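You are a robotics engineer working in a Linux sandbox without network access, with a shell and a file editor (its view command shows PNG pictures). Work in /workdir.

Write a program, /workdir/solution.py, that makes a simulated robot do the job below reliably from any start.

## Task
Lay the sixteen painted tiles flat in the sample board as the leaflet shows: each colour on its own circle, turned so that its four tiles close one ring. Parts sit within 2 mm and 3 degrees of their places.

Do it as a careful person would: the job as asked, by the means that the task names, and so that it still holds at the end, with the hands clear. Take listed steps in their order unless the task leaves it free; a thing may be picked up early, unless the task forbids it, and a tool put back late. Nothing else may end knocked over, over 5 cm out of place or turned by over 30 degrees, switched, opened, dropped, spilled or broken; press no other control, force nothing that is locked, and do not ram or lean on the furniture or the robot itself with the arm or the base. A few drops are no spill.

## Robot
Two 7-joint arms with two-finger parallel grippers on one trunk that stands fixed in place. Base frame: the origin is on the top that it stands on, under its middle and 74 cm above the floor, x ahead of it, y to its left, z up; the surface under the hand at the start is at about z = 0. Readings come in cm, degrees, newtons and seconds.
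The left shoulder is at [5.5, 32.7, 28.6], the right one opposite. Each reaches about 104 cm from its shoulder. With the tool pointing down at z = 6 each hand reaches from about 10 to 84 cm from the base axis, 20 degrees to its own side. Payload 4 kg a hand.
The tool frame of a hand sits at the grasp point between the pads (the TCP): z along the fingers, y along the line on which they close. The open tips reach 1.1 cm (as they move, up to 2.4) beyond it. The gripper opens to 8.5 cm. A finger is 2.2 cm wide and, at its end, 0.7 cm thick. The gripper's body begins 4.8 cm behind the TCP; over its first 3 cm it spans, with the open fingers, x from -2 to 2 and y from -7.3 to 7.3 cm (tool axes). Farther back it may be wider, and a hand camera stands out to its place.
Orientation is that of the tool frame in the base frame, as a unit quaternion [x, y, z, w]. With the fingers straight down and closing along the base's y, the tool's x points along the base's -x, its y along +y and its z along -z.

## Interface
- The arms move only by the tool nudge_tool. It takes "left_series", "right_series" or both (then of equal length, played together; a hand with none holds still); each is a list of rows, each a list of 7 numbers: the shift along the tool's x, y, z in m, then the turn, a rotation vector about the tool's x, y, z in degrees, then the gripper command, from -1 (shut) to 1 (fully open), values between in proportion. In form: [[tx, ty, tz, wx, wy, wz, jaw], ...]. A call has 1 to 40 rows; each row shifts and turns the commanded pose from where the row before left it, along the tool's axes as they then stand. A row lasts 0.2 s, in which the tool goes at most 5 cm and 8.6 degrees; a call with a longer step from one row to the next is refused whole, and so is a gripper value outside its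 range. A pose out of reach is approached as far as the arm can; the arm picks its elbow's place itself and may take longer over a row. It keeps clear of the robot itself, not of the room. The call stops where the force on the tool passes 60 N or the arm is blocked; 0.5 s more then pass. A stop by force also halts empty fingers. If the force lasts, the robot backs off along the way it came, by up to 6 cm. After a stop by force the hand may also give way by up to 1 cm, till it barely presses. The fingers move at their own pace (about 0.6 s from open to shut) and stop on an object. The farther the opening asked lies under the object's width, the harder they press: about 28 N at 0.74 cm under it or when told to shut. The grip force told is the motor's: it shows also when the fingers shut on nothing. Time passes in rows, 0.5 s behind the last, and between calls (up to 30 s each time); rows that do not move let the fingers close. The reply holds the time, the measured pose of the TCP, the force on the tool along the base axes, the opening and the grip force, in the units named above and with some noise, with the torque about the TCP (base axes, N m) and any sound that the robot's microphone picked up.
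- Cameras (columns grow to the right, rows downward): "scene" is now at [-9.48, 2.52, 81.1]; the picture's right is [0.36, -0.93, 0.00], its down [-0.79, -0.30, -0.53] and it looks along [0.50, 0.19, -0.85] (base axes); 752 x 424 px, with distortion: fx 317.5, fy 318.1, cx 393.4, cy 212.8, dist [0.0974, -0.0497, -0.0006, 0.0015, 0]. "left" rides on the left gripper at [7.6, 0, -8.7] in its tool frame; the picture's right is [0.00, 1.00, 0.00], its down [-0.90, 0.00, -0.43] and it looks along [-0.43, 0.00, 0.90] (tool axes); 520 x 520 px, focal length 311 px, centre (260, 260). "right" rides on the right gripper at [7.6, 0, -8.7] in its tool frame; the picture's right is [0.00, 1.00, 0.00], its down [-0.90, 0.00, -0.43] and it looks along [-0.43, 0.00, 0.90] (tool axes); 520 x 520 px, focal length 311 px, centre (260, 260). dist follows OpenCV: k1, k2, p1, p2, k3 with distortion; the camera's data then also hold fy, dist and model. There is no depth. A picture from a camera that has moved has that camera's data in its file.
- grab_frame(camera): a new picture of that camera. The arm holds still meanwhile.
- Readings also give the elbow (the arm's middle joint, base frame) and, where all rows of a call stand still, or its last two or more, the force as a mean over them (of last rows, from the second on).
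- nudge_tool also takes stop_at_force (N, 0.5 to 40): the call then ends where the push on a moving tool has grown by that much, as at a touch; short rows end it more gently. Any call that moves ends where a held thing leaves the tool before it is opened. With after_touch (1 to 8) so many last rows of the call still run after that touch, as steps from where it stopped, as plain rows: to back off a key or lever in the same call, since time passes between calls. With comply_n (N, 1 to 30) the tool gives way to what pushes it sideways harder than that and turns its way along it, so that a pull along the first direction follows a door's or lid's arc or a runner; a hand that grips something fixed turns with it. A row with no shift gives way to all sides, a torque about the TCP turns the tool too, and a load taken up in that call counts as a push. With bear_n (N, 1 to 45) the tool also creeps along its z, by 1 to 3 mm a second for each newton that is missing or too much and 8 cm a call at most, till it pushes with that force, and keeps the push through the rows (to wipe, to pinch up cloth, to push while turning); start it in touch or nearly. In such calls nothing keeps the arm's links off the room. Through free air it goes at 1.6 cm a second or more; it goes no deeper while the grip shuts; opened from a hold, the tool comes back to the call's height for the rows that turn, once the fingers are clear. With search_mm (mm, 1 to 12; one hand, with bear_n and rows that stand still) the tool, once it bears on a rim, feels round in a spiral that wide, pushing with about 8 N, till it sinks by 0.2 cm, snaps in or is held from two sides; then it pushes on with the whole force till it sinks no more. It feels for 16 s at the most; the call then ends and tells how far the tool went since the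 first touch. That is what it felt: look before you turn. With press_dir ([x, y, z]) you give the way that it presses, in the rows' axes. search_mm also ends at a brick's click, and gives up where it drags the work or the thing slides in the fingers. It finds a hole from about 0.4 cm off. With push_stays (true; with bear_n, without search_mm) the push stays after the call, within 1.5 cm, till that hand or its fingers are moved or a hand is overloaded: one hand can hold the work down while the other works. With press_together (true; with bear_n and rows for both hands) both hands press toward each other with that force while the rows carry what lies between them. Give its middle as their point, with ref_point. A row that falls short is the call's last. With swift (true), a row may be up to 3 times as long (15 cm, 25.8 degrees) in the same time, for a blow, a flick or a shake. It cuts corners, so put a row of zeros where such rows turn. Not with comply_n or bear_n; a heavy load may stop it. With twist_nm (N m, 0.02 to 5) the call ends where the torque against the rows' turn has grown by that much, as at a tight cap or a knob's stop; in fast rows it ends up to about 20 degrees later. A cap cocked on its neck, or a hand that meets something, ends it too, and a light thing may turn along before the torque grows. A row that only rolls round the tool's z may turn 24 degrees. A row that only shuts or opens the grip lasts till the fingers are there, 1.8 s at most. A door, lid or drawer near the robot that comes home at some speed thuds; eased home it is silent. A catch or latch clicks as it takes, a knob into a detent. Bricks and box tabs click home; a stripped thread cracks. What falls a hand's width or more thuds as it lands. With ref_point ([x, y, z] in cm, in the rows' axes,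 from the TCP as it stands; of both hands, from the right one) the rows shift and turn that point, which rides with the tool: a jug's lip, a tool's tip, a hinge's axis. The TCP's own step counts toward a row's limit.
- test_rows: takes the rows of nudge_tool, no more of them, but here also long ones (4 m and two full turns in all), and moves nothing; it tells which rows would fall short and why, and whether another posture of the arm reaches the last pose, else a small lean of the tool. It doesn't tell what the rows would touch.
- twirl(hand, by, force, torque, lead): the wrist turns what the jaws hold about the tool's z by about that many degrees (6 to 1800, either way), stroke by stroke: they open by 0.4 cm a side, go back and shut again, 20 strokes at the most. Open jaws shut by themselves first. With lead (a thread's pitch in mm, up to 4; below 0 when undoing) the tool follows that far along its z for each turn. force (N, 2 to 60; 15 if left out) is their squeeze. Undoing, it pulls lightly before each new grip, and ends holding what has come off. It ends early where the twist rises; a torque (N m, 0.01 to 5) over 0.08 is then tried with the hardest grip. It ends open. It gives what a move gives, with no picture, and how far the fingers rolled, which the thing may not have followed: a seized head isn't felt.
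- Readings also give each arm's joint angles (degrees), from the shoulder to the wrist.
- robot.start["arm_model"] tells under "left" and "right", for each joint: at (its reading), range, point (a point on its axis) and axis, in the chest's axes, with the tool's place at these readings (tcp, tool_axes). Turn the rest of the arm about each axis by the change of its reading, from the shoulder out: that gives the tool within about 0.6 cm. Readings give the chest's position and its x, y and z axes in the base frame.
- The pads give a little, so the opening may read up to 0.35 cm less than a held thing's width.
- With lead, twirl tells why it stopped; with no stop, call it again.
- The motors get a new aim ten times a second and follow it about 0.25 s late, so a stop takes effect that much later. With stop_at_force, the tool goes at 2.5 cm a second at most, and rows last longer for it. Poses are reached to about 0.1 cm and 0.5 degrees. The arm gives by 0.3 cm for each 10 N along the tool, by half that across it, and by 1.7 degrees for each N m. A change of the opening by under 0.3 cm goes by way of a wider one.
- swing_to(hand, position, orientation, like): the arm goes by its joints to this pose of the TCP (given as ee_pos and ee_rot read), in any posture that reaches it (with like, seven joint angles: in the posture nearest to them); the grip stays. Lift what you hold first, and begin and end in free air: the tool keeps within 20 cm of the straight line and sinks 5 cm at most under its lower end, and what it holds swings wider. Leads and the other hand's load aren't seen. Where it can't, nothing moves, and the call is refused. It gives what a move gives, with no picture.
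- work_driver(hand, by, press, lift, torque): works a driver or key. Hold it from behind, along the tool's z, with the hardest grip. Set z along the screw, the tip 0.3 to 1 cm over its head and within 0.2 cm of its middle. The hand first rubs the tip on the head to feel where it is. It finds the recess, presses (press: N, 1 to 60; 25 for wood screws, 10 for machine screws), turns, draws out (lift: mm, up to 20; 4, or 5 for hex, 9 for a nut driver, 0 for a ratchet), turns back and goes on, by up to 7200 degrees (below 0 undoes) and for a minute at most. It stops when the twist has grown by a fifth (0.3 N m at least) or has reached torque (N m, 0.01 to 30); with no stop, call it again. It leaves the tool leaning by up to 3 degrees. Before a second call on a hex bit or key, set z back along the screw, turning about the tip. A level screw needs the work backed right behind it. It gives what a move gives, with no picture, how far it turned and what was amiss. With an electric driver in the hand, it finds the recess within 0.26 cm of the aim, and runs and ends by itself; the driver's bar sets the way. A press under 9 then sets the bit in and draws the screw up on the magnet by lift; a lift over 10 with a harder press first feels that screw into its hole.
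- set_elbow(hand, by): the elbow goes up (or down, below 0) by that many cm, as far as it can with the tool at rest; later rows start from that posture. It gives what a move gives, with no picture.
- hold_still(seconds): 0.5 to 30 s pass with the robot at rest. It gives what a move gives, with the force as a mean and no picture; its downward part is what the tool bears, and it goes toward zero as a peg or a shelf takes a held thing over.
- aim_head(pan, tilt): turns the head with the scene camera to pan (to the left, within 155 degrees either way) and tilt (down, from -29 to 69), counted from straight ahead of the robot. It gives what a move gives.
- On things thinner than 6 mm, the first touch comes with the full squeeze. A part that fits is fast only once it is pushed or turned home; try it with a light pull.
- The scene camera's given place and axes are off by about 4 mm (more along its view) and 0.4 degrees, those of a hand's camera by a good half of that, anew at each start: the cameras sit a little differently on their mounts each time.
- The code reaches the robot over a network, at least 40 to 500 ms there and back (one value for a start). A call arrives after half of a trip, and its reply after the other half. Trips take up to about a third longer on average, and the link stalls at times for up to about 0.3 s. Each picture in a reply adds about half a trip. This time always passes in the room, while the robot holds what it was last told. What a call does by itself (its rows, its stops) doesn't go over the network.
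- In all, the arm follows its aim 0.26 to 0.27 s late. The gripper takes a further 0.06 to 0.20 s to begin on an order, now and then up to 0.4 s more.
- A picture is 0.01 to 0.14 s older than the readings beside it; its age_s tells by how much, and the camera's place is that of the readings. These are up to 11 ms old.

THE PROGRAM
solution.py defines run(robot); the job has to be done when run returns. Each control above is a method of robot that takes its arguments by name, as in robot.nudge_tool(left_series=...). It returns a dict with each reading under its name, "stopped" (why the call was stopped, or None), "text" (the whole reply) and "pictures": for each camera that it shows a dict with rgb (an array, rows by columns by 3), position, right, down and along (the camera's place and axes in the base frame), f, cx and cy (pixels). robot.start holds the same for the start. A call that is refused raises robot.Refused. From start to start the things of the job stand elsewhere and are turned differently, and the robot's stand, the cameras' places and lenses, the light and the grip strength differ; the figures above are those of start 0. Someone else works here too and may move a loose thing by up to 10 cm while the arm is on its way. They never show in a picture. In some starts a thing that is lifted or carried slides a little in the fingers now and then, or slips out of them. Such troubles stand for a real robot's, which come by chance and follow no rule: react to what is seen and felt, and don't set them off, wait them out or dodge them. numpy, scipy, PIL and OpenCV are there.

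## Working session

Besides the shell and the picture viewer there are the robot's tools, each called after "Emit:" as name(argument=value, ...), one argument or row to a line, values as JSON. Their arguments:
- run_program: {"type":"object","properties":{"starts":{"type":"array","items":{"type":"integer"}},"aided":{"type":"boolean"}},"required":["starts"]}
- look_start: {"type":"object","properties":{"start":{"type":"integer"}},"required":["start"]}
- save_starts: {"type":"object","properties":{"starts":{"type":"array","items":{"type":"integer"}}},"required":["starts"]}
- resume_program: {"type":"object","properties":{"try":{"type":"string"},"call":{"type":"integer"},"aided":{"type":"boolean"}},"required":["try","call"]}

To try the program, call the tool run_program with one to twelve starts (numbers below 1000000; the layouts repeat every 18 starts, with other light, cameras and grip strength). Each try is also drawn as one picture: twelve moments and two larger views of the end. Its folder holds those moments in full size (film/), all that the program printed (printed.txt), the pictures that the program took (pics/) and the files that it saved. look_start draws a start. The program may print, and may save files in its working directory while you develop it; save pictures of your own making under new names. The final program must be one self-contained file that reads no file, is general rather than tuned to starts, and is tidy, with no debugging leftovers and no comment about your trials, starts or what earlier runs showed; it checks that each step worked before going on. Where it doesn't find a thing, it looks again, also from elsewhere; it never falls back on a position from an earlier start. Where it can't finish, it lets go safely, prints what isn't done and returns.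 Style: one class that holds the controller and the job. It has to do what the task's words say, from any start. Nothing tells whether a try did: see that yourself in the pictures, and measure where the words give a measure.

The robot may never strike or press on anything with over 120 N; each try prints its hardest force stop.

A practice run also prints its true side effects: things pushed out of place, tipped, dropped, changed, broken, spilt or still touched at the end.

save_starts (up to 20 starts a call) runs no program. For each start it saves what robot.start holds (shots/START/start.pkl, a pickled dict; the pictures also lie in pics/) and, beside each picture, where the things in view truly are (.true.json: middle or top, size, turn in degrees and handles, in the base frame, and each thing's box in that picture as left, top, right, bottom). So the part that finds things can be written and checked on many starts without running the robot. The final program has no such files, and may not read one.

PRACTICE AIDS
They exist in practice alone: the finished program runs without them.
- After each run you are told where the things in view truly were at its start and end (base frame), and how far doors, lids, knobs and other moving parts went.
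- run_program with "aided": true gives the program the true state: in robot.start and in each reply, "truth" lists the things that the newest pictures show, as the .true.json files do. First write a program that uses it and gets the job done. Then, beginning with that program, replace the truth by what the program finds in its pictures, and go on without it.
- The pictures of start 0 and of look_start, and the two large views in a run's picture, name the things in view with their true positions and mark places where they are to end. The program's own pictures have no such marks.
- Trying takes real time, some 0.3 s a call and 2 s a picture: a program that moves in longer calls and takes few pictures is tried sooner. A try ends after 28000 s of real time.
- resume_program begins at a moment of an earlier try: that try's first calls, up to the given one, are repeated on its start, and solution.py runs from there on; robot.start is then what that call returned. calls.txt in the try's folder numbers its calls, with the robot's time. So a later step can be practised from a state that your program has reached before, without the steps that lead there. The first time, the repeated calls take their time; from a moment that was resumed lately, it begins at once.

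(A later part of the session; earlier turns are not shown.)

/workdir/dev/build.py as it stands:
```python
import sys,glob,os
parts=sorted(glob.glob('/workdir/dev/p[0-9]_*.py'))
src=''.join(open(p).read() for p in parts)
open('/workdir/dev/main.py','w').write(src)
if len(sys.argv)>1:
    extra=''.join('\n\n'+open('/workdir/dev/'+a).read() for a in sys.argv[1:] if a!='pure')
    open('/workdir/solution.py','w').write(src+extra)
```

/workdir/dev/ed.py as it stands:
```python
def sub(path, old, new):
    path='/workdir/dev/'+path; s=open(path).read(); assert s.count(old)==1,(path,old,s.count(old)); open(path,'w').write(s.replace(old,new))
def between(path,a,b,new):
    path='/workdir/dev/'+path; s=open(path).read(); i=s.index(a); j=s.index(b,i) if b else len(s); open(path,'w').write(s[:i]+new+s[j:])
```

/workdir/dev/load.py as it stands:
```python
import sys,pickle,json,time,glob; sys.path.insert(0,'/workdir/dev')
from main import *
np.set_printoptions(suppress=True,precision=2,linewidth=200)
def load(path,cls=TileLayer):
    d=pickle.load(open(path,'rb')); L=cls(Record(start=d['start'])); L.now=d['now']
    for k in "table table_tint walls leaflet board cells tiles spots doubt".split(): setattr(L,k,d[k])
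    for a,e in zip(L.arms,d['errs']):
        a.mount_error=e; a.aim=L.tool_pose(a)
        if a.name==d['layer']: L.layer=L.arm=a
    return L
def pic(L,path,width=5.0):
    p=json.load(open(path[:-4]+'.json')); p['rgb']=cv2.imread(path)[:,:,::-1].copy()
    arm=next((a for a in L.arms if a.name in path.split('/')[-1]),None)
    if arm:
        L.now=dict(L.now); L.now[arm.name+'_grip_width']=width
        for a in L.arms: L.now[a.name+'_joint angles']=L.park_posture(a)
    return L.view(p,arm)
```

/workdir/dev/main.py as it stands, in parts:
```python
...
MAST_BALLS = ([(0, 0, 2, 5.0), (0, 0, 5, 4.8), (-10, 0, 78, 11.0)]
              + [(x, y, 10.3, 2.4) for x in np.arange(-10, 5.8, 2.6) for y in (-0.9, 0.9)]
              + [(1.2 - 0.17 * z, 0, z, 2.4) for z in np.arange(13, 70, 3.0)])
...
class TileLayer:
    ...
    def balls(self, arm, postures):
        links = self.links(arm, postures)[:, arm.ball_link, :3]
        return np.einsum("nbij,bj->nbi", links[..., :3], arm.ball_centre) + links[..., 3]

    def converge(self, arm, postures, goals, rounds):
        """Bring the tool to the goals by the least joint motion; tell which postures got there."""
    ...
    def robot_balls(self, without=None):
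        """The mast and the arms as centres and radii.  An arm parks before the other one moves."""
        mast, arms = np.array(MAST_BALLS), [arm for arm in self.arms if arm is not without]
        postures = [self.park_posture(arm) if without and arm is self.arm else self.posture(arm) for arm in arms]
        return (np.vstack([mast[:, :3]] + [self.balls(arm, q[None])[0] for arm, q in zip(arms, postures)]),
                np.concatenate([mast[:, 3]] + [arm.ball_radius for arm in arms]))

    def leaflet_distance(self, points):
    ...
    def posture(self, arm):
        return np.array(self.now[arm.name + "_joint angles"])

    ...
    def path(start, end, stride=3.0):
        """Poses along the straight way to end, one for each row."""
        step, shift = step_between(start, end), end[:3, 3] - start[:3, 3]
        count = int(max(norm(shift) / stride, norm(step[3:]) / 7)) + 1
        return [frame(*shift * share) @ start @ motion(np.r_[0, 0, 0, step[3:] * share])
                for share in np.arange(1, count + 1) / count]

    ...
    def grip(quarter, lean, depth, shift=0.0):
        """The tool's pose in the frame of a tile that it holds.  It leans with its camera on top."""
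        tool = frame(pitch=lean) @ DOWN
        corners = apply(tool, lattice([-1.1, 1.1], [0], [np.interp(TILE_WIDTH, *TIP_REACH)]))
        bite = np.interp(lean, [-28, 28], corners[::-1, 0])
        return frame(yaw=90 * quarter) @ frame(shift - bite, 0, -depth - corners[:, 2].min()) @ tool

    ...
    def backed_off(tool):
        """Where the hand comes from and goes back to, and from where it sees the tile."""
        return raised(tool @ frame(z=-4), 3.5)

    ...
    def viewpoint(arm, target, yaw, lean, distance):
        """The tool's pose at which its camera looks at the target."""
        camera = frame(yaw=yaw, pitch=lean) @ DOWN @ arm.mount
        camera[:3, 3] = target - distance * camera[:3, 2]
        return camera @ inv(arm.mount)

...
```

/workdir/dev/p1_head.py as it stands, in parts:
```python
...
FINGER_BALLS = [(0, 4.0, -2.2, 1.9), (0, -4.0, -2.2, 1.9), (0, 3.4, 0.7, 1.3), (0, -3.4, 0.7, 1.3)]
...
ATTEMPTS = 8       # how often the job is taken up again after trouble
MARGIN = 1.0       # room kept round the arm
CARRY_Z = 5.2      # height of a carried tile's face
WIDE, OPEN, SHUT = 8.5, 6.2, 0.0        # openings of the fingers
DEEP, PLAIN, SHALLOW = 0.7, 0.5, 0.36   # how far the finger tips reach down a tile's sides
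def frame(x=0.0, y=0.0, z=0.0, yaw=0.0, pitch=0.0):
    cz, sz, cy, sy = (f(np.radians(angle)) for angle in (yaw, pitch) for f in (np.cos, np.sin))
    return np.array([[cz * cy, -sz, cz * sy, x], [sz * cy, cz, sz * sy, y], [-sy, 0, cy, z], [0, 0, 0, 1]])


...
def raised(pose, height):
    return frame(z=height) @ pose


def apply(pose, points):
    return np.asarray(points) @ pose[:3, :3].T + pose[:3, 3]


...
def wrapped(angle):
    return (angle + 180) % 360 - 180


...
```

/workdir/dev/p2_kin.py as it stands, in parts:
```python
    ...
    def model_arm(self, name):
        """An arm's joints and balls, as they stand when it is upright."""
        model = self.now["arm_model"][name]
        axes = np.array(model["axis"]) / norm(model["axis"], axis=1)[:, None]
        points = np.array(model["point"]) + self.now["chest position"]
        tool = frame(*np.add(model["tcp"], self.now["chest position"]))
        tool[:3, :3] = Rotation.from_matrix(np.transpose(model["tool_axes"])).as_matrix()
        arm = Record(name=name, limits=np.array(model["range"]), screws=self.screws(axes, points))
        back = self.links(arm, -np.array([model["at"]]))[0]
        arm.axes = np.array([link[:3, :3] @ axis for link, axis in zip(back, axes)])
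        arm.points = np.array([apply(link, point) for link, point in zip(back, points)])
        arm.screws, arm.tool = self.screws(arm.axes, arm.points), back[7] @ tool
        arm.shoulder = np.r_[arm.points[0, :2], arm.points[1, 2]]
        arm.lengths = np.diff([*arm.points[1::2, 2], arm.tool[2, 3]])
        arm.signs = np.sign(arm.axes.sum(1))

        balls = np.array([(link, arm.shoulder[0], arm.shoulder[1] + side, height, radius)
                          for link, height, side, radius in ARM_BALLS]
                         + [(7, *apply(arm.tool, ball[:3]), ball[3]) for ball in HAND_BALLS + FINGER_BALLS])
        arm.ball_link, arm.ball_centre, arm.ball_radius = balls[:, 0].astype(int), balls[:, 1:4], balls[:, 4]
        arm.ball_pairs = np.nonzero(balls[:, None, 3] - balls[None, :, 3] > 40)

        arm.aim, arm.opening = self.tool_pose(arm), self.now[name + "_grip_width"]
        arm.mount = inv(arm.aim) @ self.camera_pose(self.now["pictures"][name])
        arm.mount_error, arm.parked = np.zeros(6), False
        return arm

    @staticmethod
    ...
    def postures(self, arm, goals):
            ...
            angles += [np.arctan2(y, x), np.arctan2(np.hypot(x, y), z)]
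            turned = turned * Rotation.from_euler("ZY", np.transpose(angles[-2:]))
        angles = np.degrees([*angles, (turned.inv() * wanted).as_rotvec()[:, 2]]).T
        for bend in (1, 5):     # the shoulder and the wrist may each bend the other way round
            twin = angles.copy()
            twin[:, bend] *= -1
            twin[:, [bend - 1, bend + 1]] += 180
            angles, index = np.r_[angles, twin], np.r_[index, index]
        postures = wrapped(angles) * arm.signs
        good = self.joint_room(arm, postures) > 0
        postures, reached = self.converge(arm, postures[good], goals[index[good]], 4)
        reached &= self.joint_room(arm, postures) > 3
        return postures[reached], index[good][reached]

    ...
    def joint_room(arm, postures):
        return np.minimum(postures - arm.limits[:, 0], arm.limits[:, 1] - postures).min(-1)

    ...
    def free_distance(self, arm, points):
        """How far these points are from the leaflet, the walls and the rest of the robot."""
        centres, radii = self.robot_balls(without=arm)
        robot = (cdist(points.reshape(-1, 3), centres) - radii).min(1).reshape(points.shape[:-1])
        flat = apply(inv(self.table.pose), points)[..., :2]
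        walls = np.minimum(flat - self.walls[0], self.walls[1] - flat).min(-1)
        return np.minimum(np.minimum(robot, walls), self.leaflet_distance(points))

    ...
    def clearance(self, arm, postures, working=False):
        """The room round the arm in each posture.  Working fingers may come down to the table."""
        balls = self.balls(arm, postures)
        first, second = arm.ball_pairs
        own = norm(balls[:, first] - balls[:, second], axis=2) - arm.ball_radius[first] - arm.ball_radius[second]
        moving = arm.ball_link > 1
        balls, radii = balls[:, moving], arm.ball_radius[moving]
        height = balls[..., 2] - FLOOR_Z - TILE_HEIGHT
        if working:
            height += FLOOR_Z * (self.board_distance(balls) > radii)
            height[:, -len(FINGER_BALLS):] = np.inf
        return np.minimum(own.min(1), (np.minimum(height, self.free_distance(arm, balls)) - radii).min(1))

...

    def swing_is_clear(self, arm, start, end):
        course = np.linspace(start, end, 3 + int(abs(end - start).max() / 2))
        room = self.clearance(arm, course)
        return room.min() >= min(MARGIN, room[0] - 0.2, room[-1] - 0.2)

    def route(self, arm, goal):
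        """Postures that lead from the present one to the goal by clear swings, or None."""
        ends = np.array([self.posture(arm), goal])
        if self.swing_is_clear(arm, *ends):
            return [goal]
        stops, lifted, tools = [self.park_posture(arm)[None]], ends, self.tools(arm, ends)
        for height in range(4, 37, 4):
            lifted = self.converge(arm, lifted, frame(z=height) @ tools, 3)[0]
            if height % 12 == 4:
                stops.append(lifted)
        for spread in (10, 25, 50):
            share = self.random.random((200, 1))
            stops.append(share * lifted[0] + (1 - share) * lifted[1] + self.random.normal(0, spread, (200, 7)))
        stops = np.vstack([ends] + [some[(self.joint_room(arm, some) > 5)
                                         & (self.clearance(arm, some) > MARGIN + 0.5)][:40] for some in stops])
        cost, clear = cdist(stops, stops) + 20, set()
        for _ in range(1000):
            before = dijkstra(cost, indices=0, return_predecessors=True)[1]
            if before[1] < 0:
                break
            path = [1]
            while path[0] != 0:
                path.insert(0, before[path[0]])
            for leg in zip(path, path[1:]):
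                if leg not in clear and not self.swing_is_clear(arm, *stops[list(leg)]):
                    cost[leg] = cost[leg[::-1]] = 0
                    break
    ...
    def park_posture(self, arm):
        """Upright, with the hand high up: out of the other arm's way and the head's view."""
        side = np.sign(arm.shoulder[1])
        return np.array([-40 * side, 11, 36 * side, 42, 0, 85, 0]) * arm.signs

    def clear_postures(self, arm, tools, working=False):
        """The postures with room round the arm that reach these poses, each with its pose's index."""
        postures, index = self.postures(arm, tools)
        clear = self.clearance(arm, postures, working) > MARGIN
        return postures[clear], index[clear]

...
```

```bash
cd /workdir; grep -E " (mast|own|other|refused) " runs/013_start2/log.txt | cut -c1-620 | head -8; grep -c refused runs/013_start2/log.txt
```

```text
72s/103r/27c #15 mast right 342.167 0 every row is in reach [stopped text every row is in reach pictures]
75s/106r/27c #16 mast right 297.973 0 right hand would fall short: row 34, 35, 36, 37, 38, 39, 40 (row 34: the arm would meet the robot's body; short by 0.4 cm and 0.0 degrees; no clear posture reaches the last pose from here) [stopped text right hand would fall short pictures]
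80s/112r/27c #17 mast right 163.259 -15 right hand would fall short: row 38, 39, 40 (row 38: the arm would meet the robot's body; short by 0.4 cm and 0.0 degrees; no clear posture reaches the last pose from here; it does with the tool turned by [-7.0, 13.0, 3.0] degrees about the base axes) [stopped text right hand would fall short pictures]
88s/121r/27c #19 mast right 57.835 0 right hand would fall short: row 30, 31, 32, 33, 34, 35, 36, 37, 38, 39, 40 (row 30: the arm would meet the robot's body; short by 0.4 cm and 0.0 degrees; no clear posture reaches the last pose from here) [stopped text right hand would fall short pictures]
94s/129r/27c #20 mast right 279.606 45 right hand would fall short: row 7, 9, 11, 13, 15, 17, 19, 21, 23, 25, 27, 29, 31, 33, 35, 37, 39 (row 7: joint 4, 5 at its end (1 is at the shoulder); short by 0.5 cm and 0.0 degrees; no clear posture reaches the last pose from here) [stopped text right hand would fall short pictures]
106s/142r/27c #22 mast right 213.459 15 right hand would fall short: row 26, 27, 28, 29, 30, 31, 32, 33, 34, 35, 36, 37, 38, 39, 40 (row 26: the arm would meet the robot's body; short by 0.4 cm and 0.0 degrees; no clear posture reaches the last pose from here) [stopped text right hand would fall short pictures]
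110s/147r/28c #23 mast right 283.355 30 right hand would fall short: row 24, 25, 26, 27, 28, 29, 30, 31, 32, 33, 34, 35, 36, 37, 38, 39, 40 (row 24: the arm would meet the robot's body; short by 0.3 cm and 0.0 degrees; no clear posture reaches the last pose from here) [stopped text right hand would fall short pictures]
115s/153r/28c #24 own right 297.657 -15 right hand would fall short: row 22, 24, 26, 28, 30, 32, 34, 36, 37, 39 (row 22: joint 4 at its end (1 is at the shoulder); short by 0.6 cm and 0.0 degrees; no clear posture reaches the last pose from here) [stopped text right hand would fall short pictures]
6
```

```bash
cd /workdir; cat > dev/t_probe.py <<'E'
import sys,re; sys.path.insert(0,'/workdir/dev')
from load import *
L=load('/workdir/runs/013_start2/survey.pkl')
out=pickle.load(open('/workdir/runs/013_start2/probe.pkl','rb'))
def why(arm,q):
    b=L.balls(arm,q[None])[0]; f,s=arm.ball_pairs
    own=(norm(b[f]-b[s],axis=1)-arm.ball_radius[f]-arm.ball_radius[s]); k=own.argmin()
    m=arm.ball_link>1; idx=np.nonzero(m)[0]; bb=b[m]; r=arm.ball_radius[m]
    c,rr=L.robot_balls(without=arm); d=cdist(bb,c)-rr-r[:,None]; n=len(MAST_BALLS)
    i,j=np.unravel_index(d[:,:n].argmin(),d[:,:n].shape); i2,j2=np.unravel_index(d[:,n:].argmin(),d[:,n:].shape)
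    return f"own {own[k]:.1f} ({f[k]},{s[k]}) mast {d[i,j]:.1f} ({idx[i]},{c[j].round(0)}) other {d[i2,n+j2]:.1f} ({idx[i2]},{j2})"
for o in out:
    L.now=o['now']; arm=next(a for a in L.arms if a.name==o['arm']); L.arm=arm
    if o['kind']=='refused':
        print('REFUSED',arm.name,L.posture(arm).round(),o['q'].round(),why(arm,o['q'])); continue
    m=re.search(r'\(row (\d+): ([^;]*);',o['r']['text'])
    row=int(m[1]) if m else 41
    q=L.posture(arm)[None]
    for p in o['path'][:row-1]: q=L.converge(arm,q,p,3)[0]
    print(o['kind'],arm.name,row,m and m[2][:32],why(arm,q[0]),'q4',q[0,3].round())
E
python3 dev/t_probe.py; grep refused runs/013_start2/log.txt
```

```text
mast right 41 None own 10.0 (16,8) mast -1.7 (26,[-2.  0. 19.]) other 19.2 (23,5) q4 125.0
mast right 34 the arm would meet the robot's b own 9.4 (16,8) mast -1.9 (33,[ 3. -1. 10.]) other 18.9 (23,5) q4 128.0
mast right 38 the arm would meet the robot's b own 8.2 (16,8) mast -2.6 (33,[ 6.  1. 10.]) other 23.2 (31,2) q4 134.0
mast right 30 the arm would meet the robot's b own 7.0 (16,8) mast -2.0 (32,[ 3. -1. 10.]) other 26.7 (18,7) q4 134.0
mast right 7 joint 4, 5 at its end (1 is at t own 3.3 (16,8) mast 4.2 (31,[ 6.  1. 10.]) other 22.2 (35,1) q4 145.0
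mast right 26 the arm would meet the robot's b own 11.9 (16,8) mast -2.8 (18,[-6.  0. 40.]) other 13.8 (24,5) q4 120.0
mast right 24 the arm would meet the robot's b own 4.0 (16,8) mast -2.2 (33,[ 6.  1. 10.]) other 18.0 (26,5) q4 146.0
own right 22 joint 4 at its end (1 is at the  own 3.0 (16,8) mast 6.8 (26,[ 6. -1. 10.]) other 34.1 (23,5) q4 146.0
own right 13 joint 4, 5 at its end (1 is at t own 4.6 (23,5) mast 20.5 (13,[-10.   0.  78.]) other 27.9 (12,13) q4 146.0
own right 8 joint 4 at its end (1 is at the  own 3.1 (16,8) mast 18.1 (31,[ 6. -1. 10.]) other 43.1 (24,5) q4 146.0
own right 7 the arm would meet the robot's b own 3.3 (16,8) mast 3.3 (12,[-10.   0.  78.]) other 31.0 (12,13) q4 145.0
own right 13 joint 4 at its end (1 is at the  own 3.3 (16,8) mast 24.1 (12,[-10.   0.  78.]) other 45.2 (12,13) q4 147.0
own right 7 joint 4 at its end (1 is at the  own 3.0 (16,8) mast 16.1 (10,[-7.  0. 46.]) other 21.9 (12,13) q4 145.0
own right 31 the arm would meet the robot's b own -0.1 (26,3) mast 3.2 (11,[-6.  0. 43.]) other 15.2 (12,8) q4 136.0
other right 29 the arm would meet the other arm own 18.8 (16,8) mast -1.0 (12,[-8.  0. 52.]) other -1.3 (26,3) q4 94.0
other right 19 the arm would meet the robot's b own 20.3 (27,14) mast 15.1 (9,[-5.  0. 34.]) other 1.9 (31,2) q4 33.0
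other right 28 the arm would meet the robot's b own 21.5 (16,8) mast 3.8 (12,[-8.  0. 55.]) other 1.0 (21,5) q4 84.0
other right 14 the arm would meet the other arm own 24.7 (26,15) mast 1.0 (12,[-7.  0. 49.]) other 0.4 (19,7) q4 68.0
other right 17 the arm would meet the robot's b own 23.5 (17,9) mast 4.7 (12,[-7.  0. 49.]) other 2.2 (31,2) q4 77.0
other right 26 the arm would meet the robot's b own 22.1 (16,8) mast 13.9 (30,[ 6.  1. 10.]) other 0.6 (33,1) q4 80.0
other right 25 the arm would meet the other arm own 23.8 (17,9) mast 1.4 (12,[-8.  0. 55.]) other -2.2 (18,7) q4 75.0
mast left 35 the arm would meet the robot's b own 5.1 (16,8) mast -2.9 (33,[ 6.  1. 10.]) other 26.2 (31,2) q4 139.0
mast left 29 the arm would meet the robot's b own 19.7 (16,8) mast -0.6 (35,[ 3. -1. 10.]) other 3.4 (18,6) q4 89.0
mast left 31 the arm would meet the robot's b own 9.3 (16,8) mast -2.9 (33,[ 6.  1. 10.]) other 21.6 (18,7) q4 125.0
mast left 32 the arm would meet the robot's b own 13.5 (16,8) mast -2.0 (33,[ 6. -1. 10.]) other 15.5 (30,2) q4 116.0
mast left 25 the arm would meet the robot's b own 9.0 (16,8) mast -0.8 (30,[ 3. -1. 10.]) other 14.2 (26,4) q4 127.0
mast left 26 the arm would meet the robot's b own 12.7 (16,8) mast -3.2 (32,[ 6.  1. 10.]) other 16.1 (18,6) q4 115.0
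mast left 40 the arm would meet the robot's b own 7.7 (16,8) mast -2.0 (32,[ 6.  1. 10.]) other 24.7 (19,6) q4 131.0
own left 18 joint 4 at its end (1 is at the  own 3.0 (16,8) mast 11.0 (31,[ 6.  1. 10.]) other 40.2 (19,7) q4 145.0
own left 8 joint 4 at its end (1 is at the  own 2.9 (16,8) mast 8.4 (31,[ 6.  1. 10.]) other 35.7 (19,8) q4 146.0
own left 9 joint 4 at its end (1 is at the  own 3.1 (16,8) mast 28.7 (6,[-5.  0. 34.]) other 54.9 (10,12) q4 146.0
REFUSED left [ 137.  -21. -140.  141.  -32.   26.   58.] [ 36.  27. -33. 139.  51.  37.  17.] own 5.4 (16,8) mast 9.3 (26,[ 6.  1. 10.]) other 33.8 (18,7)
REFUSED left [ 137.  -21. -140.  141.  -32.   26.   58.] [ 41.  26. -35. 132.  24.  44. -13.] own 7.5 (16,8) mast 8.3 (26,[ 6.  1. 10.]) other 29.3 (19,7)
REFUSED left [ 137.  -21. -140.  141.  -32.   26.   58.] [-23.  22.   0. 139. -24.  31. 148.] own 6.1 (16,8) mast 28.6 (6,[-5.  0. 34.]) other 52.9 (13,12)
own left 7 joint 1, 4 at its end (1 is at t own 3.4 (16,8) mast 27.8 (6,[-5.  0. 34.]) other 49.0 (13,12) q4 145.0
own left 28 the arm would meet the robot's b own -0.0 (26,3) mast 29.2 (6,[-5.  0. 34.]) other 55.0 (9,12) q4 144.0
REFUSED left [ 160.  -34. -149.  125.  -24.   58. -167.] [  13.   37.    0.  130.   39.   54. -168.] own 8.8 (16,8) mast 27.3 (6,[-4.  0. 31.]) other 43.4 (13,31)
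own left 18 joint 4 at its end (1 is at the  own 1.0 (26,3) mast 29.2 (6,[-5.  0. 34.]) other 55.7 (6,4) q4 145.0
REFUSED left [ 133.  -27. -141.  134.  -20.   42. -150.] [-13.  23.   0. 132.  -5.  40.  -9.] own 8.1 (16,8) mast 28.3 (6,[-5.  0. 34.]) other 50.7 (13,12)
REFUSED left [ 173.  -32.   21.   97.   79. -101.   71.] [ -40.   43.  -76.  142. -116.  -47.  -56.] own 4.1 (16,8) mast 26.5 (31,[ 6.  1. 10.]) other 52.8 (18,9)
own left 21 joint 4, 5 at its end (1 is at t own 2.2 (26,3) mast 6.7 (13,[-10.   0.  78.]) other 23.9 (13,12) q4 147.0
other left 27 the arm would meet the robot's b own 9.3 (26,15) mast 6.4 (10,[-5.  0. 34.]) other 1.9 (31,2) q4 35.0
other left 16 the arm would meet the robot's b own 21.8 (17,9) mast 2.1 (13,[-8.  0. 55.]) other 0.4 (26,2) q4 84.0
other left 22 joint 5, 6 at its end (1 is at t own 8.6 (26,15) mast 12.6 (10,[-4.  0. 31.]) other 1.5 (31,1) q4 22.0
other left 7 the arm would meet the other arm own 21.1 (26,15) mast 6.7 (11,[-5.  0. 37.]) other 0.7 (23,5) q4 26.0
other left 12 the arm would meet the other arm own 22.9 (26,15) mast 7.0 (13,[-7.  0. 49.]) other 1.8 (18,7) q4 58.0
other left 13 the arm would meet the robot's b own 22.0 (17,9) mast 0.8 (13,[-8.  0. 55.]) other 0.0 (24,4) q4 83.0
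other left 24 the arm would meet the robot's b own 22.2 (17,9) mast 1.0 (13,[-8.  0. 55.]) other 0.2 (18,7) q4 82.0
333s/445r/74c #76 refused the left arm found no free way
333s/466r/94c #76 refused the left arm found no free way
333s/490r/117c #76 refused the left arm found no free way
378s/532r/121c #78 refused the left arm found no free way
384s/557r/139c #79 refused the left arm found no free way
428s/592r/142c #81 refused the left arm did not get there: it found no way there; nothing moved
```

```bash
cd /workdir; grep -E " move |in hand|pressed|not in the" runs/012_start4/log.txt | cut -c1-150; python3 - <<'E'
import pickle,numpy as np
for s in range(18):
    d=pickle.load(open(f'/workdir/shots/{s}/start.pkl','rb')); print(s,d['left_joint angles'],d['right_joint angles'])
E
```

```text
76s/79r/19c #26 move right orange [ 33.26 -17.59   0.9 ] -0.771 to [41.89 11.84  2.7 ] lean 0.000 skew 0.000 9.426 [ 73.63  30.98  61.01 129.22 138.36
90s/93r/20c #33 in hand [-0.08  0.14  0.08  0.36  0.36  0.01] 0.860 5.000
95s/102r/22c #38 move right orange [68.57  1.56  0.9 ] -116.723 to [42.22  6.55  2.7 ] lean 0.000 skew 0.000 10.109 [  38.23   77.04   76.74   20.43  
108s/116r/22c #44 in hand [-0.1  -0.08  0.06  0.12  0.09 -0.03] 0.844 4.970
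114s/127r/25c #49 move right orange [ 76.35 -27.46   0.9 ] 158.711 to [36.92  6.22  2.7 ] lean 0.000 skew 0.000 10.932 [ 13.36  71.23  47.11  27.22 13
130s/145r/25c #55 in hand [ 0.06  0.08  0.08  0.    0.12 -0.17] 0.895 5.010
135s/153r/28c #60 move right orange [26.83 -1.37  0.9 ] -10.483 to [36.58 11.5   2.7 ] lean 0.000 skew 0.000 112.640 [ 93.88  35.1   53.84 117.42 140.
148s/167r/29c #66 in hand [ 0.01 -0.07  0.04 -0.24  0.39  0.36] 0.912 4.970
153s/174r/30c #71 move right blue [19.06 11.63  0.9 ] 91.894 to [48.58 12.27  2.7 ] lean 0.000 skew 0.000 8.420 [ 89.85  36.37  24.69 100.28 160.42 -4
165s/187r/31c #77 in hand [ 0.06 -0.07  0.    0.08 -0.07  0.01] 0.936 5.010
170s/195r/33c #82 move right blue [14.53 20.41  0.9 ] -173.575 to [48.9   6.98  2.7 ] lean 0.000 skew 0.000 10.953 [ 92.99  43.83  21.22  83.62 162.37
182s/212r/34c #88 in hand [-0.08 -0.03  0.09  0.4  -0.16  0.15] 0.923 5.000
188s/221r/35c #93 move right blue [ 32.16 -27.68   0.9 ] 98.629 to [53.85 12.6   2.7 ] lean 0.000 skew 0.000 31.208 [-123.61  -29.67 -114.05  134.25  
214s/252r/37c #101 in hand [ 0.01 -0.07 -0.04  0.04 -0.07  0.06] 0.934 4.990
220s/261r/39c #106 move left blue [85.79 12.72  0.9 ] 90.419 to [64.5  1.5  0.9] lean 30.000 skew 0.000 79.913 [ 18.04  60.84  -0.07  53.01  14.87  38
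260s/301r/43c #122 move right blue [64.66  1.69  0.9 ] 90.663 to [54.18  7.31  2.7 ] lean 0.000 skew 0.000 135.689 [ 25.79  63.96 -16.49  38.94  15.09
274s/315r/44c #127    nudge_tool right [64.6   1.43  2.66] err [ 0.05  0.07 -0.61 -0.41  0.24  0.11] dq 0 dt 1.800 the tile is not in the fingers 0.00
280s/324r/46c #130 move right blue [65.81  1.35  0.9 ] 90.367 to [54.18  7.31  2.7 ] lean 0.000 skew 0.000 111.263 [ 25.59  65.69 -16.25  34.93  14.99
295s/343r/47c #136 in hand [ 0.1   0.07  0.02 -0.33  0.26  0.29] 0.911 4.990
300s/353r/50c #141 move right green [27.28 12.5   0.9 ] -3.696 to [42.63 -0.15  2.7 ] lean 0.000 skew 0.000 8.871 [  78.92   39.9    22.85   92.43  -1
313s/370r/52c #147 in hand [ 0.07  0.03  0.02 -0.34 -0.1   0.26] 0.901 4.990
319s/384r/55c #152 move right green [18.64 -8.49  0.9 ] 50.481 to [37.34 -0.47  2.7 ] lean 0.000 skew 0.000 19.051 [  62.4    17.65    0.02  134.24   
332s/399r/56c #157    nudge_tool right [37.34 -0.47  6.82] err [-11.56   4.13  -0.12  -0.11  -0.12  26.47] dq 0 dt 2.300 the tile is not in the finger
337s/408r/58c #160 move right green [24.15 -6.2   0.9 ] 62.782 to [37.34 -0.47  2.7 ] lean 0.000 skew 0.000 8.194 [ 55.61  21.93   0.01 126.08  -0.   
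346s/424r/59c #166 in hand [ 0.07 -0.07  0.1  -0.25 -0.22  0.09] 0.951 5.000
352s/435r/61c #171 move right green [70.17 12.45  0.9 ] 85.724 to [42.99 -5.43  2.7 ] lean 30.000 skew 0.000 47.735 [ 12.04  72.84 -47.56  38.52  21.3
371s/462r/62c #177 in hand [ 0.03  0.08 -0.   -2.02 -0.37  0.29] 0.969 4.990
377s/472r/66c #182 move left green [95.09  4.74  0.9 ] -106.336 to [68.5 -6.5  0.9] lean 45.000 skew 0.000 100.832 [ 28.13  71.    31.68  45.69 -51.  
406s/510r/68c #193 move right green [68.69 -6.25  0.9 ] -105.789 to [37.69 -5.79  2.7 ] lean 0.000 skew 0.000 130.808 [ 22.97  62.85  -0.    39.42   0
426s/530r/70c #200    nudge_tool right [37.69 -5.79  6.96] err [  0.6   -6.75   0.04   0.16   0.01 -15.95] dq 0 dt 3.400 the tile is not in the finger
431s/540r/73c #203 move right green [47.18 -5.01  3.17] -151.602 to [37.69 -5.79  2.7 ] lean 0.000 skew 0.000 111.265 [  63.66   60.58   72.71   80.33
446s/559r/76c #209 in hand [-0.03  0.07  0.06  0.23 -0.28  0.53] 0.951 5.000
451s/570r/80c #214 move right grey [ 71.2  -16.65   0.9 ] -87.220 to [54.95 -4.63  2.7 ] lean 0.000 skew 0.000 9.760 [ 19.4   61.28  16.81  44.12 -15.
467s/587r/82c #220 in hand [-0.09  0.07  0.03 -0.55  0.47  0.12] 0.903 5.010
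472s/596r/84c #225 move right grey [ 45.22 -18.25   0.9 ] -80.070 to [54.57  0.63  2.7 ] lean 0.000 skew 0.000 10.974 [  53.73   38.     49.86  109.97
487s/611r/86c #231 in hand [ 0.07  0.01  0.05 -0.55 -0.43 -0.01] 0.913 5.030
493s/621r/89c #236 move right grey [ 58.34 -22.79   0.9 ] -160.833 to [49.63 -5.02  2.7 ] lean 0.000 skew 0.000 10.701 [  48.41   69.46   86.34   86.4
507s/634r/90c #242 in hand [-0.01  0.08  0.04 -0.13  0.07  0.13] 0.955 4.990
512s/643r/93c #247 move right grey [ 21.83 -24.11   0.9 ] -125.618 to [49.3   0.28  2.7 ] lean 30.000 skew 0.000 155.115 [ -97.75  -48.38 -113.08  122
563s/702r/114c #257 in hand [-0.09  0.08  0.02 -1.94  0.47  0.09] 0.966 5.000
0 [-117.9, -31.0, -84.3, 112.1, -32.2, 74.0, -135.6] [-9.9, 17.4, -45.4, 85.5, 12.4, 82.3, 144.1]
1 [-106.8, -38.2, -77.3, 92.8, -37.3, 95.4, -151.4] [5.9, 23.8, -32.4, 91.6, 13.5, 68.4, 138.9]
2 [20.5, 18.9, 55.8, 91.2, -15.9, 78.3, -142.9] [46.8, 20.9, 0.0, 73.8, 0.0, 85.3, 133.1]
3 [-137.2, -53.3, -83.2, 91.0, -53.0, 94.8, -127.9] [-28.7, 26.4, -55.3, 92.3, 22.4, 73.2, 149.7]
4 [-102.1, -33.1, -66.5, 90.1, -30.9, 102.4, -147.8] [-10.7, 19.6, -46.1, 93.5, 14.6, 73.1, 142.0]
5 [-121.1, -43.6, -73.4, 112.1, -41.6, 84.8, -121.9] [-26.4, 32.2, -67.2, 80.8, 29.6, 86.0, 140.6]
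6 [-137.2, -47.4, -85.1, 85.5, -47.7, 96.6, -132.7] [-19.7, 30.8, -56.3, 83.0, 25.6, 79.8, 142.7]
7 [-95.6, -23.3, -74.8, 90.0, -22.6, 95.8, -160.3] [-39.6, 34.7, -63.5, 91.1, 31.9, 74.3, 151.3]
8 [-94.1, -20.5, -77.1, 90.0, -20.1, 94.4, -163.8] [-30.4, 33.1, -69.1, 86.4, 31.0, 81.8, 139.9]
9 [29.1, 29.9, 46.2, 87.2, -22.2, 72.3, -160.0] [-10.1, 18.2, -44.8, 90.9, 13.1, 76.3, 143.6]
10 [-93.9, -20.1, -77.5, 90.0, -19.7, 94.2, -164.3] [-35.5, 34.2, -77.2, 84.7, 33.3, 87.3, 139.0]
11 [-93.7, -19.9, -77.7, 90.0, -19.5, 94.0, -164.6] [-39.8, 39.4, -83.1, 92.0, 39.3, 84.0, 133.8]
12 [-93.7, -19.6, -77.9, 90.0, -19.3, 93.9, -164.9] [-43.5, 35.0, -84.2, 88.1, 34.9, 88.2, 139.3]
13 [-121.0, -43.4, -73.6, 112.1, -41.5, 84.6, -122.1] [-31.2, 21.6, -72.1, 88.5, 20.6, 84.9, 138.4]
14 [-102.1, -33.1, -66.5, 90.1, -30.9, 102.4, -147.8] [-27.2, 30.8, -64.1, 84.2, 27.7, 82.2, 142.6]
15 [117.3, -43.6, 70.8, 96.2, 41.2, 98.4, 134.2] [43.4, 22.4, -3.2, 88.4, 1.3, 69.3, 133.2]
16 [-94.1, -20.5, -77.1, 90.0, -20.1, 94.4, -163.8] [-21.9, 33.1, -62.0, 82.9, 29.2, 81.2, 139.5]
17 [-102.1, -33.1, -66.5, 90.1, -30.9, 102.4, -147.8] [-22.4, 32.8, -62.2, 82.8, 29.0, 81.5, 139.9]
```

```bash
cd /workdir; grep -n -A14 "#122 move" runs/012_start4/log.txt | cut -c1-230; grep -n -A3 "#157 " runs/012_start4/log.txt | cut -c1-230;  grep -n -B12 -A6 "#200 " runs/012_start4/log.txt | cut -c1-230
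```

```text
161:260s/301r/43c #122 move right blue [64.66  1.69  0.9 ] 90.663 to [54.18  7.31  2.7 ] lean 0.000 skew 0.000 135.689 [ 25.79  63.96 -16.49  38.94  15.09  78.47  54.38]
162-265s/305r/43c #123    swing_to left [58.61 24.13 67.33] err [ 0.02 -0.02 -0.03  0.02  0.07 -0.17] dq 2.900 dt 5.300 None 6.210 [38. 11. 33. 42.  1. 85. -1.] room 5.045
163-269s/308r/43c #124    swing_to right [64.66  1.69 10.16] err [-0.07  0.05  0.03 -0.08 -0.08  0.01] dq 1.587 dt 3.600 None 6.190 [ 26.  64. -15.  39.  14.  78.  55.] room 5.437
164-269s/310r/44c #125 tiles 9 laid 7 [[blue [64.6   1.43  0.9 ] 90.754 0.961]]
165-272s/313r/44c #126    swing_to right [64.6   1.43  2.66] err [ 0.   -0.02 -0.12 -0.08 -0.08  0.11] dq 0.193 dt 3.400 None 6.190 [ 26.  68. -14.  44.  14.  69.  54.] room 3.413
166-274s/315r/44c #127    nudge_tool right [64.6   1.43  2.66] err [ 0.05  0.07 -0.61 -0.41  0.24  0.11] dq 0 dt 1.800 the tile is not in the fingers 0.000 [ 26.  67. -14.  45.  14.  69.  54.] room 3.900
167-279s/319r/44c #128    nudge_tool right [64.67  1.48  3.27] err [ 0.01 -0.1   0.13  0.16 -0.16 -0.  ] dq 0 dt 3.000 None 6.210 [ 26.  67. -14.  44.  14.  69.  54.] room 3.739
168-280s/321r/44c #129    nudge_tool right [64.64  1.46 10.77] err [-0.24  0.1   0.55  0.08 -0.08 -0.  ] dq 0 dt 1.800 None 6.210 [ 26.  63. -15.  40.  14.  77.  55.] room 5.367
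169-280s/323r/45c #130 tiles 9 laid 7 [[blue [65.81  1.35  0.9 ] 90.367 0.969]]
170-280s/324r/46c #130 move right blue [65.81  1.35  0.9 ] 90.367 to [54.18  7.31  2.7 ] lean 0.000 skew 0.000 111.263 [ 25.59  65.69 -16.25  34.93  14.99  80.6   55.43]
171-284s/326r/46c #131    swing_to right [65.81  1.35 10.16] err [-0.05 -0.01  0.03 -0.08  0.24  0.2 ] dq 1.550 dt 3.100 None 6.210 [ 26.  65. -15.  36.  14.  80.  56.] room 5.440
172-284s/329r/47c #132 tiles 9 laid 7 [[blue [65.82  1.33  0.9 ] 90.380 0.962]]
173-286s/331r/47c #133    swing_to right [65.82  1.33  2.66] err [ 0.    0.01  0.02 -0.    0.16  0.22] dq 0.172 dt 2.800 None 6.210 [ 26.  70. -14.  40.  14.  72.  55.] room 5.010
174-288s/332r/47c #134    nudge_tool right [65.82  1.33  2.66] err [ 0.   -0.01  0.02 -0.    0.16  0.22] dq 0 dt 1.400 None 4.990 [ 26.  70. -14.  40.  14.  72.  55.] room 5.075
175-295s/341r/47c #135    nudge_tool right [54.18  7.31  6.96] err [ 0.12  0.05  0.06 -0.08  0.08 -0.1 ] dq 0 dt 7.000 None 4.990 [  49.   57.   22.   62.  -20.   65. -114.] room 7.183
207:332s/399r/56c #157    nudge_tool right [37.34 -0.47  6.82] err [-11.56   4.13  -0.12  -0.11  -0.12  26.47] dq 0 dt 2.300 the tile is not in the fingers 0.000 [ 50.  28.  -4. 124.   4.  28. -81.] room 5.195
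208-335s/403r/56c #158    nudge_tool right [26.07 -5.32  6.94] err [-0.12  0.07  0.03 -0.11  0.02  0.  ] dq 0 dt 1.800 None 6.230 [ 51.  28.  -4. 124.   4.  28. -81.] room 5.202
209-337s/405r/56c #159    nudge_tool right [26.08 -5.31 14.44] err [-0.11  0.09  0.36 -0.11  0.02  0.  ] dq 0 dt 1.800 None 6.230 [ 50.  19.  -5. 120.   2.  42. -79.] room 4.304
210-337s/407r/57c #160 tiles 7 laid 9 [[green [24.15 -6.2   0.9 ] 62.782 0.978]]
250-400s/500r/67c #189    nudge_tool left [67.81 -6.3   3.48] err [ 0.05 -0.14  0.02 -0.11 -0.1   0.04] dq 0 dt 1.400 None 5.000 [ 45.  57.  11.  90. -50. -12.  27.] room 4.202
251-403s/504r/67c #190    nudge_tool left [67.81 -6.3   2.28] err [ 0.15 -0.04 -0.11 -0.11 -0.1   0.04] dq 0 dt 2.800 None 5.000 [ 44.  58.  10.  90. -49. -13.  26.] room 3.208
252-404s/505r/67c #191    nudge_tool left [67.81 -6.3   2.28] err [-0.   -0.07 -0.01 -0.11 -0.1   0.04] dq 0 dt 1.400 None 6.310 [ 44.  58.   9.  90. -49. -14.  26.] room 2.946
253-406s/507r/67c #192    nudge_tool left [65.09 -5.5   8.61] err [ 0.13 -0.05 -0.11 -0.11 -0.1   0.04] dq 0 dt 1.800 None 6.310 [ 50.  50.  16.  96. -53.  -9.  27.] room 7.623
254-406s/509r/68c #193 tiles 5 laid 11 [[grey [ 71.31 -16.25   0.9 ] -87.302 0.963] [green [68.69 -6.25  0.9 ] -105.789 0.950]]
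255-406s/510r/68c #193 move right green [68.69 -6.25  0.9 ] -105.789 to [37.69 -5.79  2.7 ] lean 0.000 skew 0.000 130.808 [ 22.97  62.85  -0.    39.42   0.01  77.73 -38.76]
256-411s/513r/68c #194    swing_to left [69.61 -5.35 39.84] err [ 0.03 -0.03 -0.06 -0.07 -0.05 -0.25] dq 1.100 dt 5.100 None 6.310 [ 44.  30.  25.  69. -25.  38.  13.] room 6.790
257-414s/516r/68c #195    swing_to left [58.61 24.13 67.33] err [-0.03 -0.1  -0.07 -0.02  0.08 -0.06] dq 0.600 dt 3.200 None 6.310 [40. 11. 35. 42.  0. 85. -0.] room 5.069
258-417s/519r/68c #196    swing_to right [68.69 -6.25 10.16] err [ 0.   -0.01  0.08 -0.   -0.   -0.05] dq 0.701 dt 3.100 None 6.200 [ 23.  63.   1.  40.  -1.  78. -38.] room 5.098
259-417s/522r/70c #197 tiles 5 laid 11 [[green [68.55 -6.54  0.9 ] -105.763 0.978] [grey [ 71.2  -16.65   0.9 ] -87.220 0.955]]
260-421s/524r/70c #198    swing_to right [68.55 -6.54  2.66] err [-0.    0.07  0.05  0.02  0.11 -0.02] dq 0.367 dt 3.200 None 6.200 [ 23.  67.   1.  45.  -1.  68. -38.] room 5.002
261-422s/525r/70c #199    nudge_tool right [68.55 -6.54  2.66] err [-0.02 -0.04 -0.    0.13  0.1  -0.02] dq 0 dt 1.600 None 5.010 [ 23.  67.   1.  45.  -1.  68. -38.] room 5.002
262:426s/530r/70c #200    nudge_tool right [37.69 -5.79  6.96] err [  0.6   -6.75   0.04   0.16   0.01 -15.95] dq 0 dt 3.400 the tile is not in the fingers 0.010 [ 44.  39.  14. 101. -13.  42. -94.] room 5.750
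263-429s/533r/70c #201    nudge_tool right [44.46 -5.95  6.92] err [ 0.07 -0.14  0.    0.16  0.03 -0.07] dq 0 dt 1.800 None 6.180 [ 44.  39.  14. 100. -13.  42. -94.] room 5.745
264-431s/535r/70c #202    nudge_tool right [44.45 -5.95 14.42] err [-0.03  0.19 -0.1   0.16  0.03 -0.07] dq 0 dt 1.800 None 6.180 [ 46.  32.  16.  97. -11.  53. -96.] room 5.291
265-431s/539r/73c #203 tiles 5 laid 11 [[green [47.18 -5.01  3.17] -151.602 0.978]]
266-431s/540r/73c #203 move right green [47.18 -5.01  3.17] -151.602 to [37.69 -5.79  2.7 ] lean 0.000 skew 0.000 111.265 [  63.66   60.58   72.71   80.33  -55.75   90.26 -142.56]
267-437s/545r/73c #204    swing_to right [48.22 -4.99 12.33] err [-0.03 -0.    0.04  0.01 -0.23 -0.21] dq 2.607 dt 6.600 None 6.180 [  63.   59.   70.   80.  -54.   88. -143.] room 8.172
268-437s/549r/76c #205 tiles 5 laid 11 [[grey [ 45.2  -18.26   0.9 ] -80.004 0.946] [green [47.18 -5.04  3.22] -151.430 0.983]]
```

```bash
cd /workdir/dev; cp -r /workdir/dev /tmp/dev_012; python3 - <<'E'
from ed import *
sub('p1_head.py','''MARGIN = 1.0       # room kept round the arm
''','''MARGIN = 1.0       # room kept round the arm
SELF_GAP = 1.6     # further room between the arms' parts, where the robot keeps clear by itself
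''')
sub('p2_kin.py','''        arm.mount_error, arm.parked = np.zeros(6), False
''','''        arm.mount_error, arm.parked = np.zeros(6), False
        arm.shunned = []    # poses of the tool that the robot could not get to
''')
sub('p2_kin.py','''        postures = wrapped(angles) * arm.signs
        good = self.joint_room(arm, postures) > 0
''','''        angles = wrapped(angles)
        postures, unwound = angles * arm.signs, (abs(angles[:, 2]) < 110) & (abs(angles[:, 0] + angles[:, 2]) < 160)
        good = unwound & (self.joint_room(arm, postures) > 0)
''')
sub('p2_kin.py','''        centres, radii = self.robot_balls(without=arm)
        robot = (''','''        centres, radii = self.robot_balls(without=arm)
        radii[len(MAST_BALLS):] += SELF_GAP
        robot = (''')
sub('p2_kin.py','''        moving = arm.ball_link > 1
''','''        room, fingers = own.min(1) - SELF_GAP, balls[:, -len(FINGER_BALLS):]
        for tool in arm.shunned:
            room = np.minimum(room, norm(fingers - apply(tool, np.array(FINGER_BALLS)[:, :3]), axis=2).max(1) - 1)
        moving = arm.ball_link > 1
''')
sub('p2_kin.py','''np.minimum(own.min(1), (np''','''np.minimum(room, (np''')
between('p2_kin.py','    def swing_is_clear','        cost, clear = cdist','''    def swing_is_clear(self, arm, start, end):
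        """Whether the margin is kept on the way; near an end that lacks it, less will do."""
        span = abs(end - start).max()
        for stride in (15, 2):
            turned = np.linspace(0, span, 3 + int(span / stride))
            room = self.clearance(arm, np.linspace(start, end, len(turned)))
            if (room < np.minimum(room[0] + turned / 20, room[-1] + turned[::-1] / 20).clip(max=MARGIN + 0.2) - 0.2).any():
                return False
        return True

    def route(self, arm, goal):
        """Postures that lead from the present one to the goal by clear swings, or None."""
        ends = np.array([self.posture(arm), goal])
        if self.swing_is_clear(arm, *ends):
            return [goal]
        stops, lifted, tools = [self.park_posture(arm)[None]], ends, self.tools(arm, ends)
        for height in range(4, 37, 4):
            lifted = self.converge(arm, lifted, frame(z=height) @ tools, 3)[0]
            if height % 12 == 4:
                stops.append(lifted)
        upright = ends * arm.signs     # straightened, the shoulder and the wrist can turn on the spot
        upright[:, 1::2] = np.sign(upright[:, 1::2]) * [5, 20, 12]
        stops.append(upright * arm.signs)
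        upright[:, 2], upright[:, 3] = np.clip(-20 * np.sign(arm.shoulder[1]) - upright[:, 0], -165, 165), 42
        stops.append(upright := upright * arm.signs)
        for (first, second), spread in product([lifted, *zip(lifted, upright)], (10, 30)):
            share = self.random.random((100, 1))
            stops.append(share * first + (1 - share) * second + self.random.normal(0, spread, (100, 7)))
        stops = np.vstack([ends] + [some[(self.joint_room(arm, some) > 5)
                                         & (self.clearance(arm, some) > MARGIN + 1)][:15] for some in stops])
''')
E
python3 build.py; cat > t_route.py <<'E'
from load import *
rng=np.random.default_rng(5)
for p in sys.argv[1:]:
    L=load(p); L.now=dict(L.now)
    for arm in L.arms:
        L.arm=arm
        for a in L.arms: L.now[a.name+'_joint angles']=L.park_posture(a)
        Q=[]
        while len(Q)<60:
            s=L.spots[rng.integers(len(L.spots))]
            if norm(s-L.board[:3,3])>56: continue
            if rng.random()<.3: T=L.viewpoint(arm,s,*rng.uniform((0,0,26),(360,65,38)))
            else: T=L.backed_off(frame(*s,rng.uniform(0,360))@L.grip(0,rng.choice([0,0,0,15,-15,30,45]),PLAIN))
            q=L.clear_postures(arm,T)[0]
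            if len(q): Q.append(q[rng.integers(len(q))])
        Q[0]=np.array(L.robot.start[arm.name+'_joint angles']); Q[0]=L.converge(arm,Q[:1][0][None],raised(L.tools(arm,Q[0][None])[0],15),8)[0][0]
        for i in range(1,60,6): Q[i]=L.park_posture(arm)
        res=[]
        for a,b in zip(Q,Q[1:]):
            L.now[arm.name+'_joint angles']=a; t=time.time(); r=L.route(arm,b)
            res.append((r is None,time.time()-t,0 if r is None else len(r),0 if r is None else abs(np.diff([a,*r],axis=0)).max(1).sum()/abs(a-b).max()))
            if r is None: print('  fail',a.round(),b.round(),L.clearance(arm,np.array([a,b])))
        res=np.array(res,float); print(p,arm.name,'fails',res[:,0].sum(),'cpu',res[:,1].mean().round(2),res[:,1].max().round(1),'legs',res[:,2].mean().round(1),res[:,2].max(),'detour',res[:,3].mean().round(2),flush=True)
E
cd ..; python3 dev/t_route.py lay/2.pkl & python3 dev/t_route.py lay/4.pkl; wait
```

```text
lay/2.pkl right fails 0.0 cpu 0.11 1.1 legs 1.6 3.0 detour 1.09
lay/2.pkl left fails 0.0 cpu 0.17 1.3 legs 1.8 4.0 detour 1.14
  fail [40. 11. 36. 42. -0. 85. -0.] [-127.  -66.  -86.  119.  126.  -90. -123.] [3.41 5.11]
  fail [-109.  -52.  -92.  128.  121.  -67.  -27.] [40. 11. 36. 42. -0. 85. -0.] [5.32 3.41]
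  fail [ 46.  65.  69.  72. -44.  76. -75.] [-114.  -71.  -96.   75.  110.  -90.   77.] [5.42 5.32]
  fail [-101.  -76. -100.   61.  137.  -91.   86.] [ 67.  55. 113. 126. -48.  86. -99.] [5.14 4.38]
  fail [ -77.  -35.  -90.  116.  -32.   82. -157.] [ 89.  64.  91.  89. -49.  89. -80.] [3.25 5.79]
  fail [40. 11. 36. 42. -0. 85. -0.] [-106.  -62. -108.   78.  160.  -80.   86.] [3.41 8.79]
  fail [-106.  -62. -108.   78.  160.  -80.   86.] [  65.   72.   65.   74.   81.  -35. -132.] [8.79 4.51]
  fail [-112.  -70.  -95.   79.  -70.   89. -128.] [ 82.  42.  75. 125. -52.  55.  52.] [5.32 5.32]
lay/4.pkl right fails 8.0 cpu 0.49 2.3 legs 1.5 4.0 detour 1.0
lay/4.pkl left fails 0.0 cpu 0.06 0.8 legs 1.6 3.0 detour 1.06
```

```bash
cd /workdir; cat > /tmp/a.py <<'E'
import sys,re; sys.path.insert(0,'/workdir/dev')
from load import *
L=load('/workdir/lay/4.pkl')
R,Lf=L.arms; L.arm=R; print(R.signs,Lf.signs)
def why(arm,q):
    b=L.balls(arm,q[None])[0]; f,s=arm.ball_pairs
    own=(norm(b[f]-b[s],axis=1)-arm.ball_radius[f]-arm.ball_radius[s]).min()
    m=arm.ball_link>1; b=b[m]; r=arm.ball_radius[m]
    c,rr=L.robot_balls(without=arm); flat=apply(inv(L.table.pose),b)[:,:2]
    return np.array([own,(cdist(b,c)-rr-r[:,None]).min(),(np.minimum(flat-L.walls[0],L.walls[1]-flat).min(-1)-r).min(),(L.leaflet_distance(b)-r).min(),(b[:,2]-r-2.7).min()])
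ends=np.array([[-127.,-66,-86,119,126,-90,-123],L.park_posture(R)]); arm=R
u=ends*arm.signs; u[:,1::2]=np.sign(u[:,1::2])*[5,20,12]; u[:,2],u[:,3]=np.clip(20-u[:,0],-165,165),42; u=u*arm.signs
for a,b in ((ends[0],u[0]),(u[0],u[1]),(u[1],ends[1])):
    for p in np.linspace(a,b,7): print(p.round(),why(R,p))
    print()
E
python3 /tmp/a.py
```

```text
[ 1.  1. -1.  1. -1.  1. -1.] [-1.  1.  1.  1.  1.  1.  1.]
[-127.  -66.  -86.  119.  126.  -90. -123.] [11.3  20.42  5.21 31.37  5.56]
[-127.  -56.  -96.  106.  126.  -77. -123.] [15.09 20.6   6.89 36.25  7.92]
[-127.  -46. -106.   93.  126.  -64. -123.] [18.64 20.83  6.73 41.06 14.6 ]
[-127.  -36. -116.   80.  126.  -51. -123.] [21.87 19.67  5.94 39.01 26.32]
[-127.  -25. -127.   68.  126.  -38. -123.] [24.73 16.1   5.03 40.78 26.99]
[-127.  -15. -137.   55.  126.  -25. -123.] [27.18 14.56  4.05 52.8  27.44]
[-127.   -5. -147.   42.  126.  -12. -123.] [28.79 15.58  3.02 59.9  27.67]

[-127.   -5. -147.   42.  126.  -12. -123.] [28.79 15.58  3.02 59.9  27.67]
[ -99.   -3. -119.   42.  105.   -8. -102.] [28.74 15.46  2.93 60.09 27.69]
[-71.  -2. -91.  42.  84.  -4. -82.] [28.71 16.7   2.71 60.33 27.7 ]
[-44.   0. -64.  42.  63.   0. -62.] [28.71 18.41  1.18 60.48 27.7 ]
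[-16.   2. -36.  42.  42.   4. -41.] [28.73 19.64  0.58 60.46 27.7 ]
[ 12.   3.  -8.  42.  21.   8. -20.] [28.78 19.77  1.41 60.26 27.69]
[40.  5. 20. 42. -0. 12. -0.] [28.84 18.54  2.92 59.95 27.67]

[40.  5. 20. 42.  0. 12.  0.] [28.84 18.54  2.92 59.95 27.67]
[40.  6. 23. 42.  0. 24.  0.] [28.85 18.52  3.   59.85 27.66]
[40.  7. 25. 42.  0. 36.  0.] [28.86 18.54  3.08 59.74 27.64]
[40.  8. 28. 42.  0. 48.  0.] [28.86 18.59  3.16 59.63 27.63]
[40.  9. 31. 42.  0. 61.  0.] [28.23 18.67  3.25 59.52 27.61]
[40. 10. 33. 42.  0. 73.  0.] [25.49 18.79  3.33 59.41 27.59]
[40. 11. 36. 42. -0. 85. -0.] [22.25 18.94  3.41 59.3  27.56]
```

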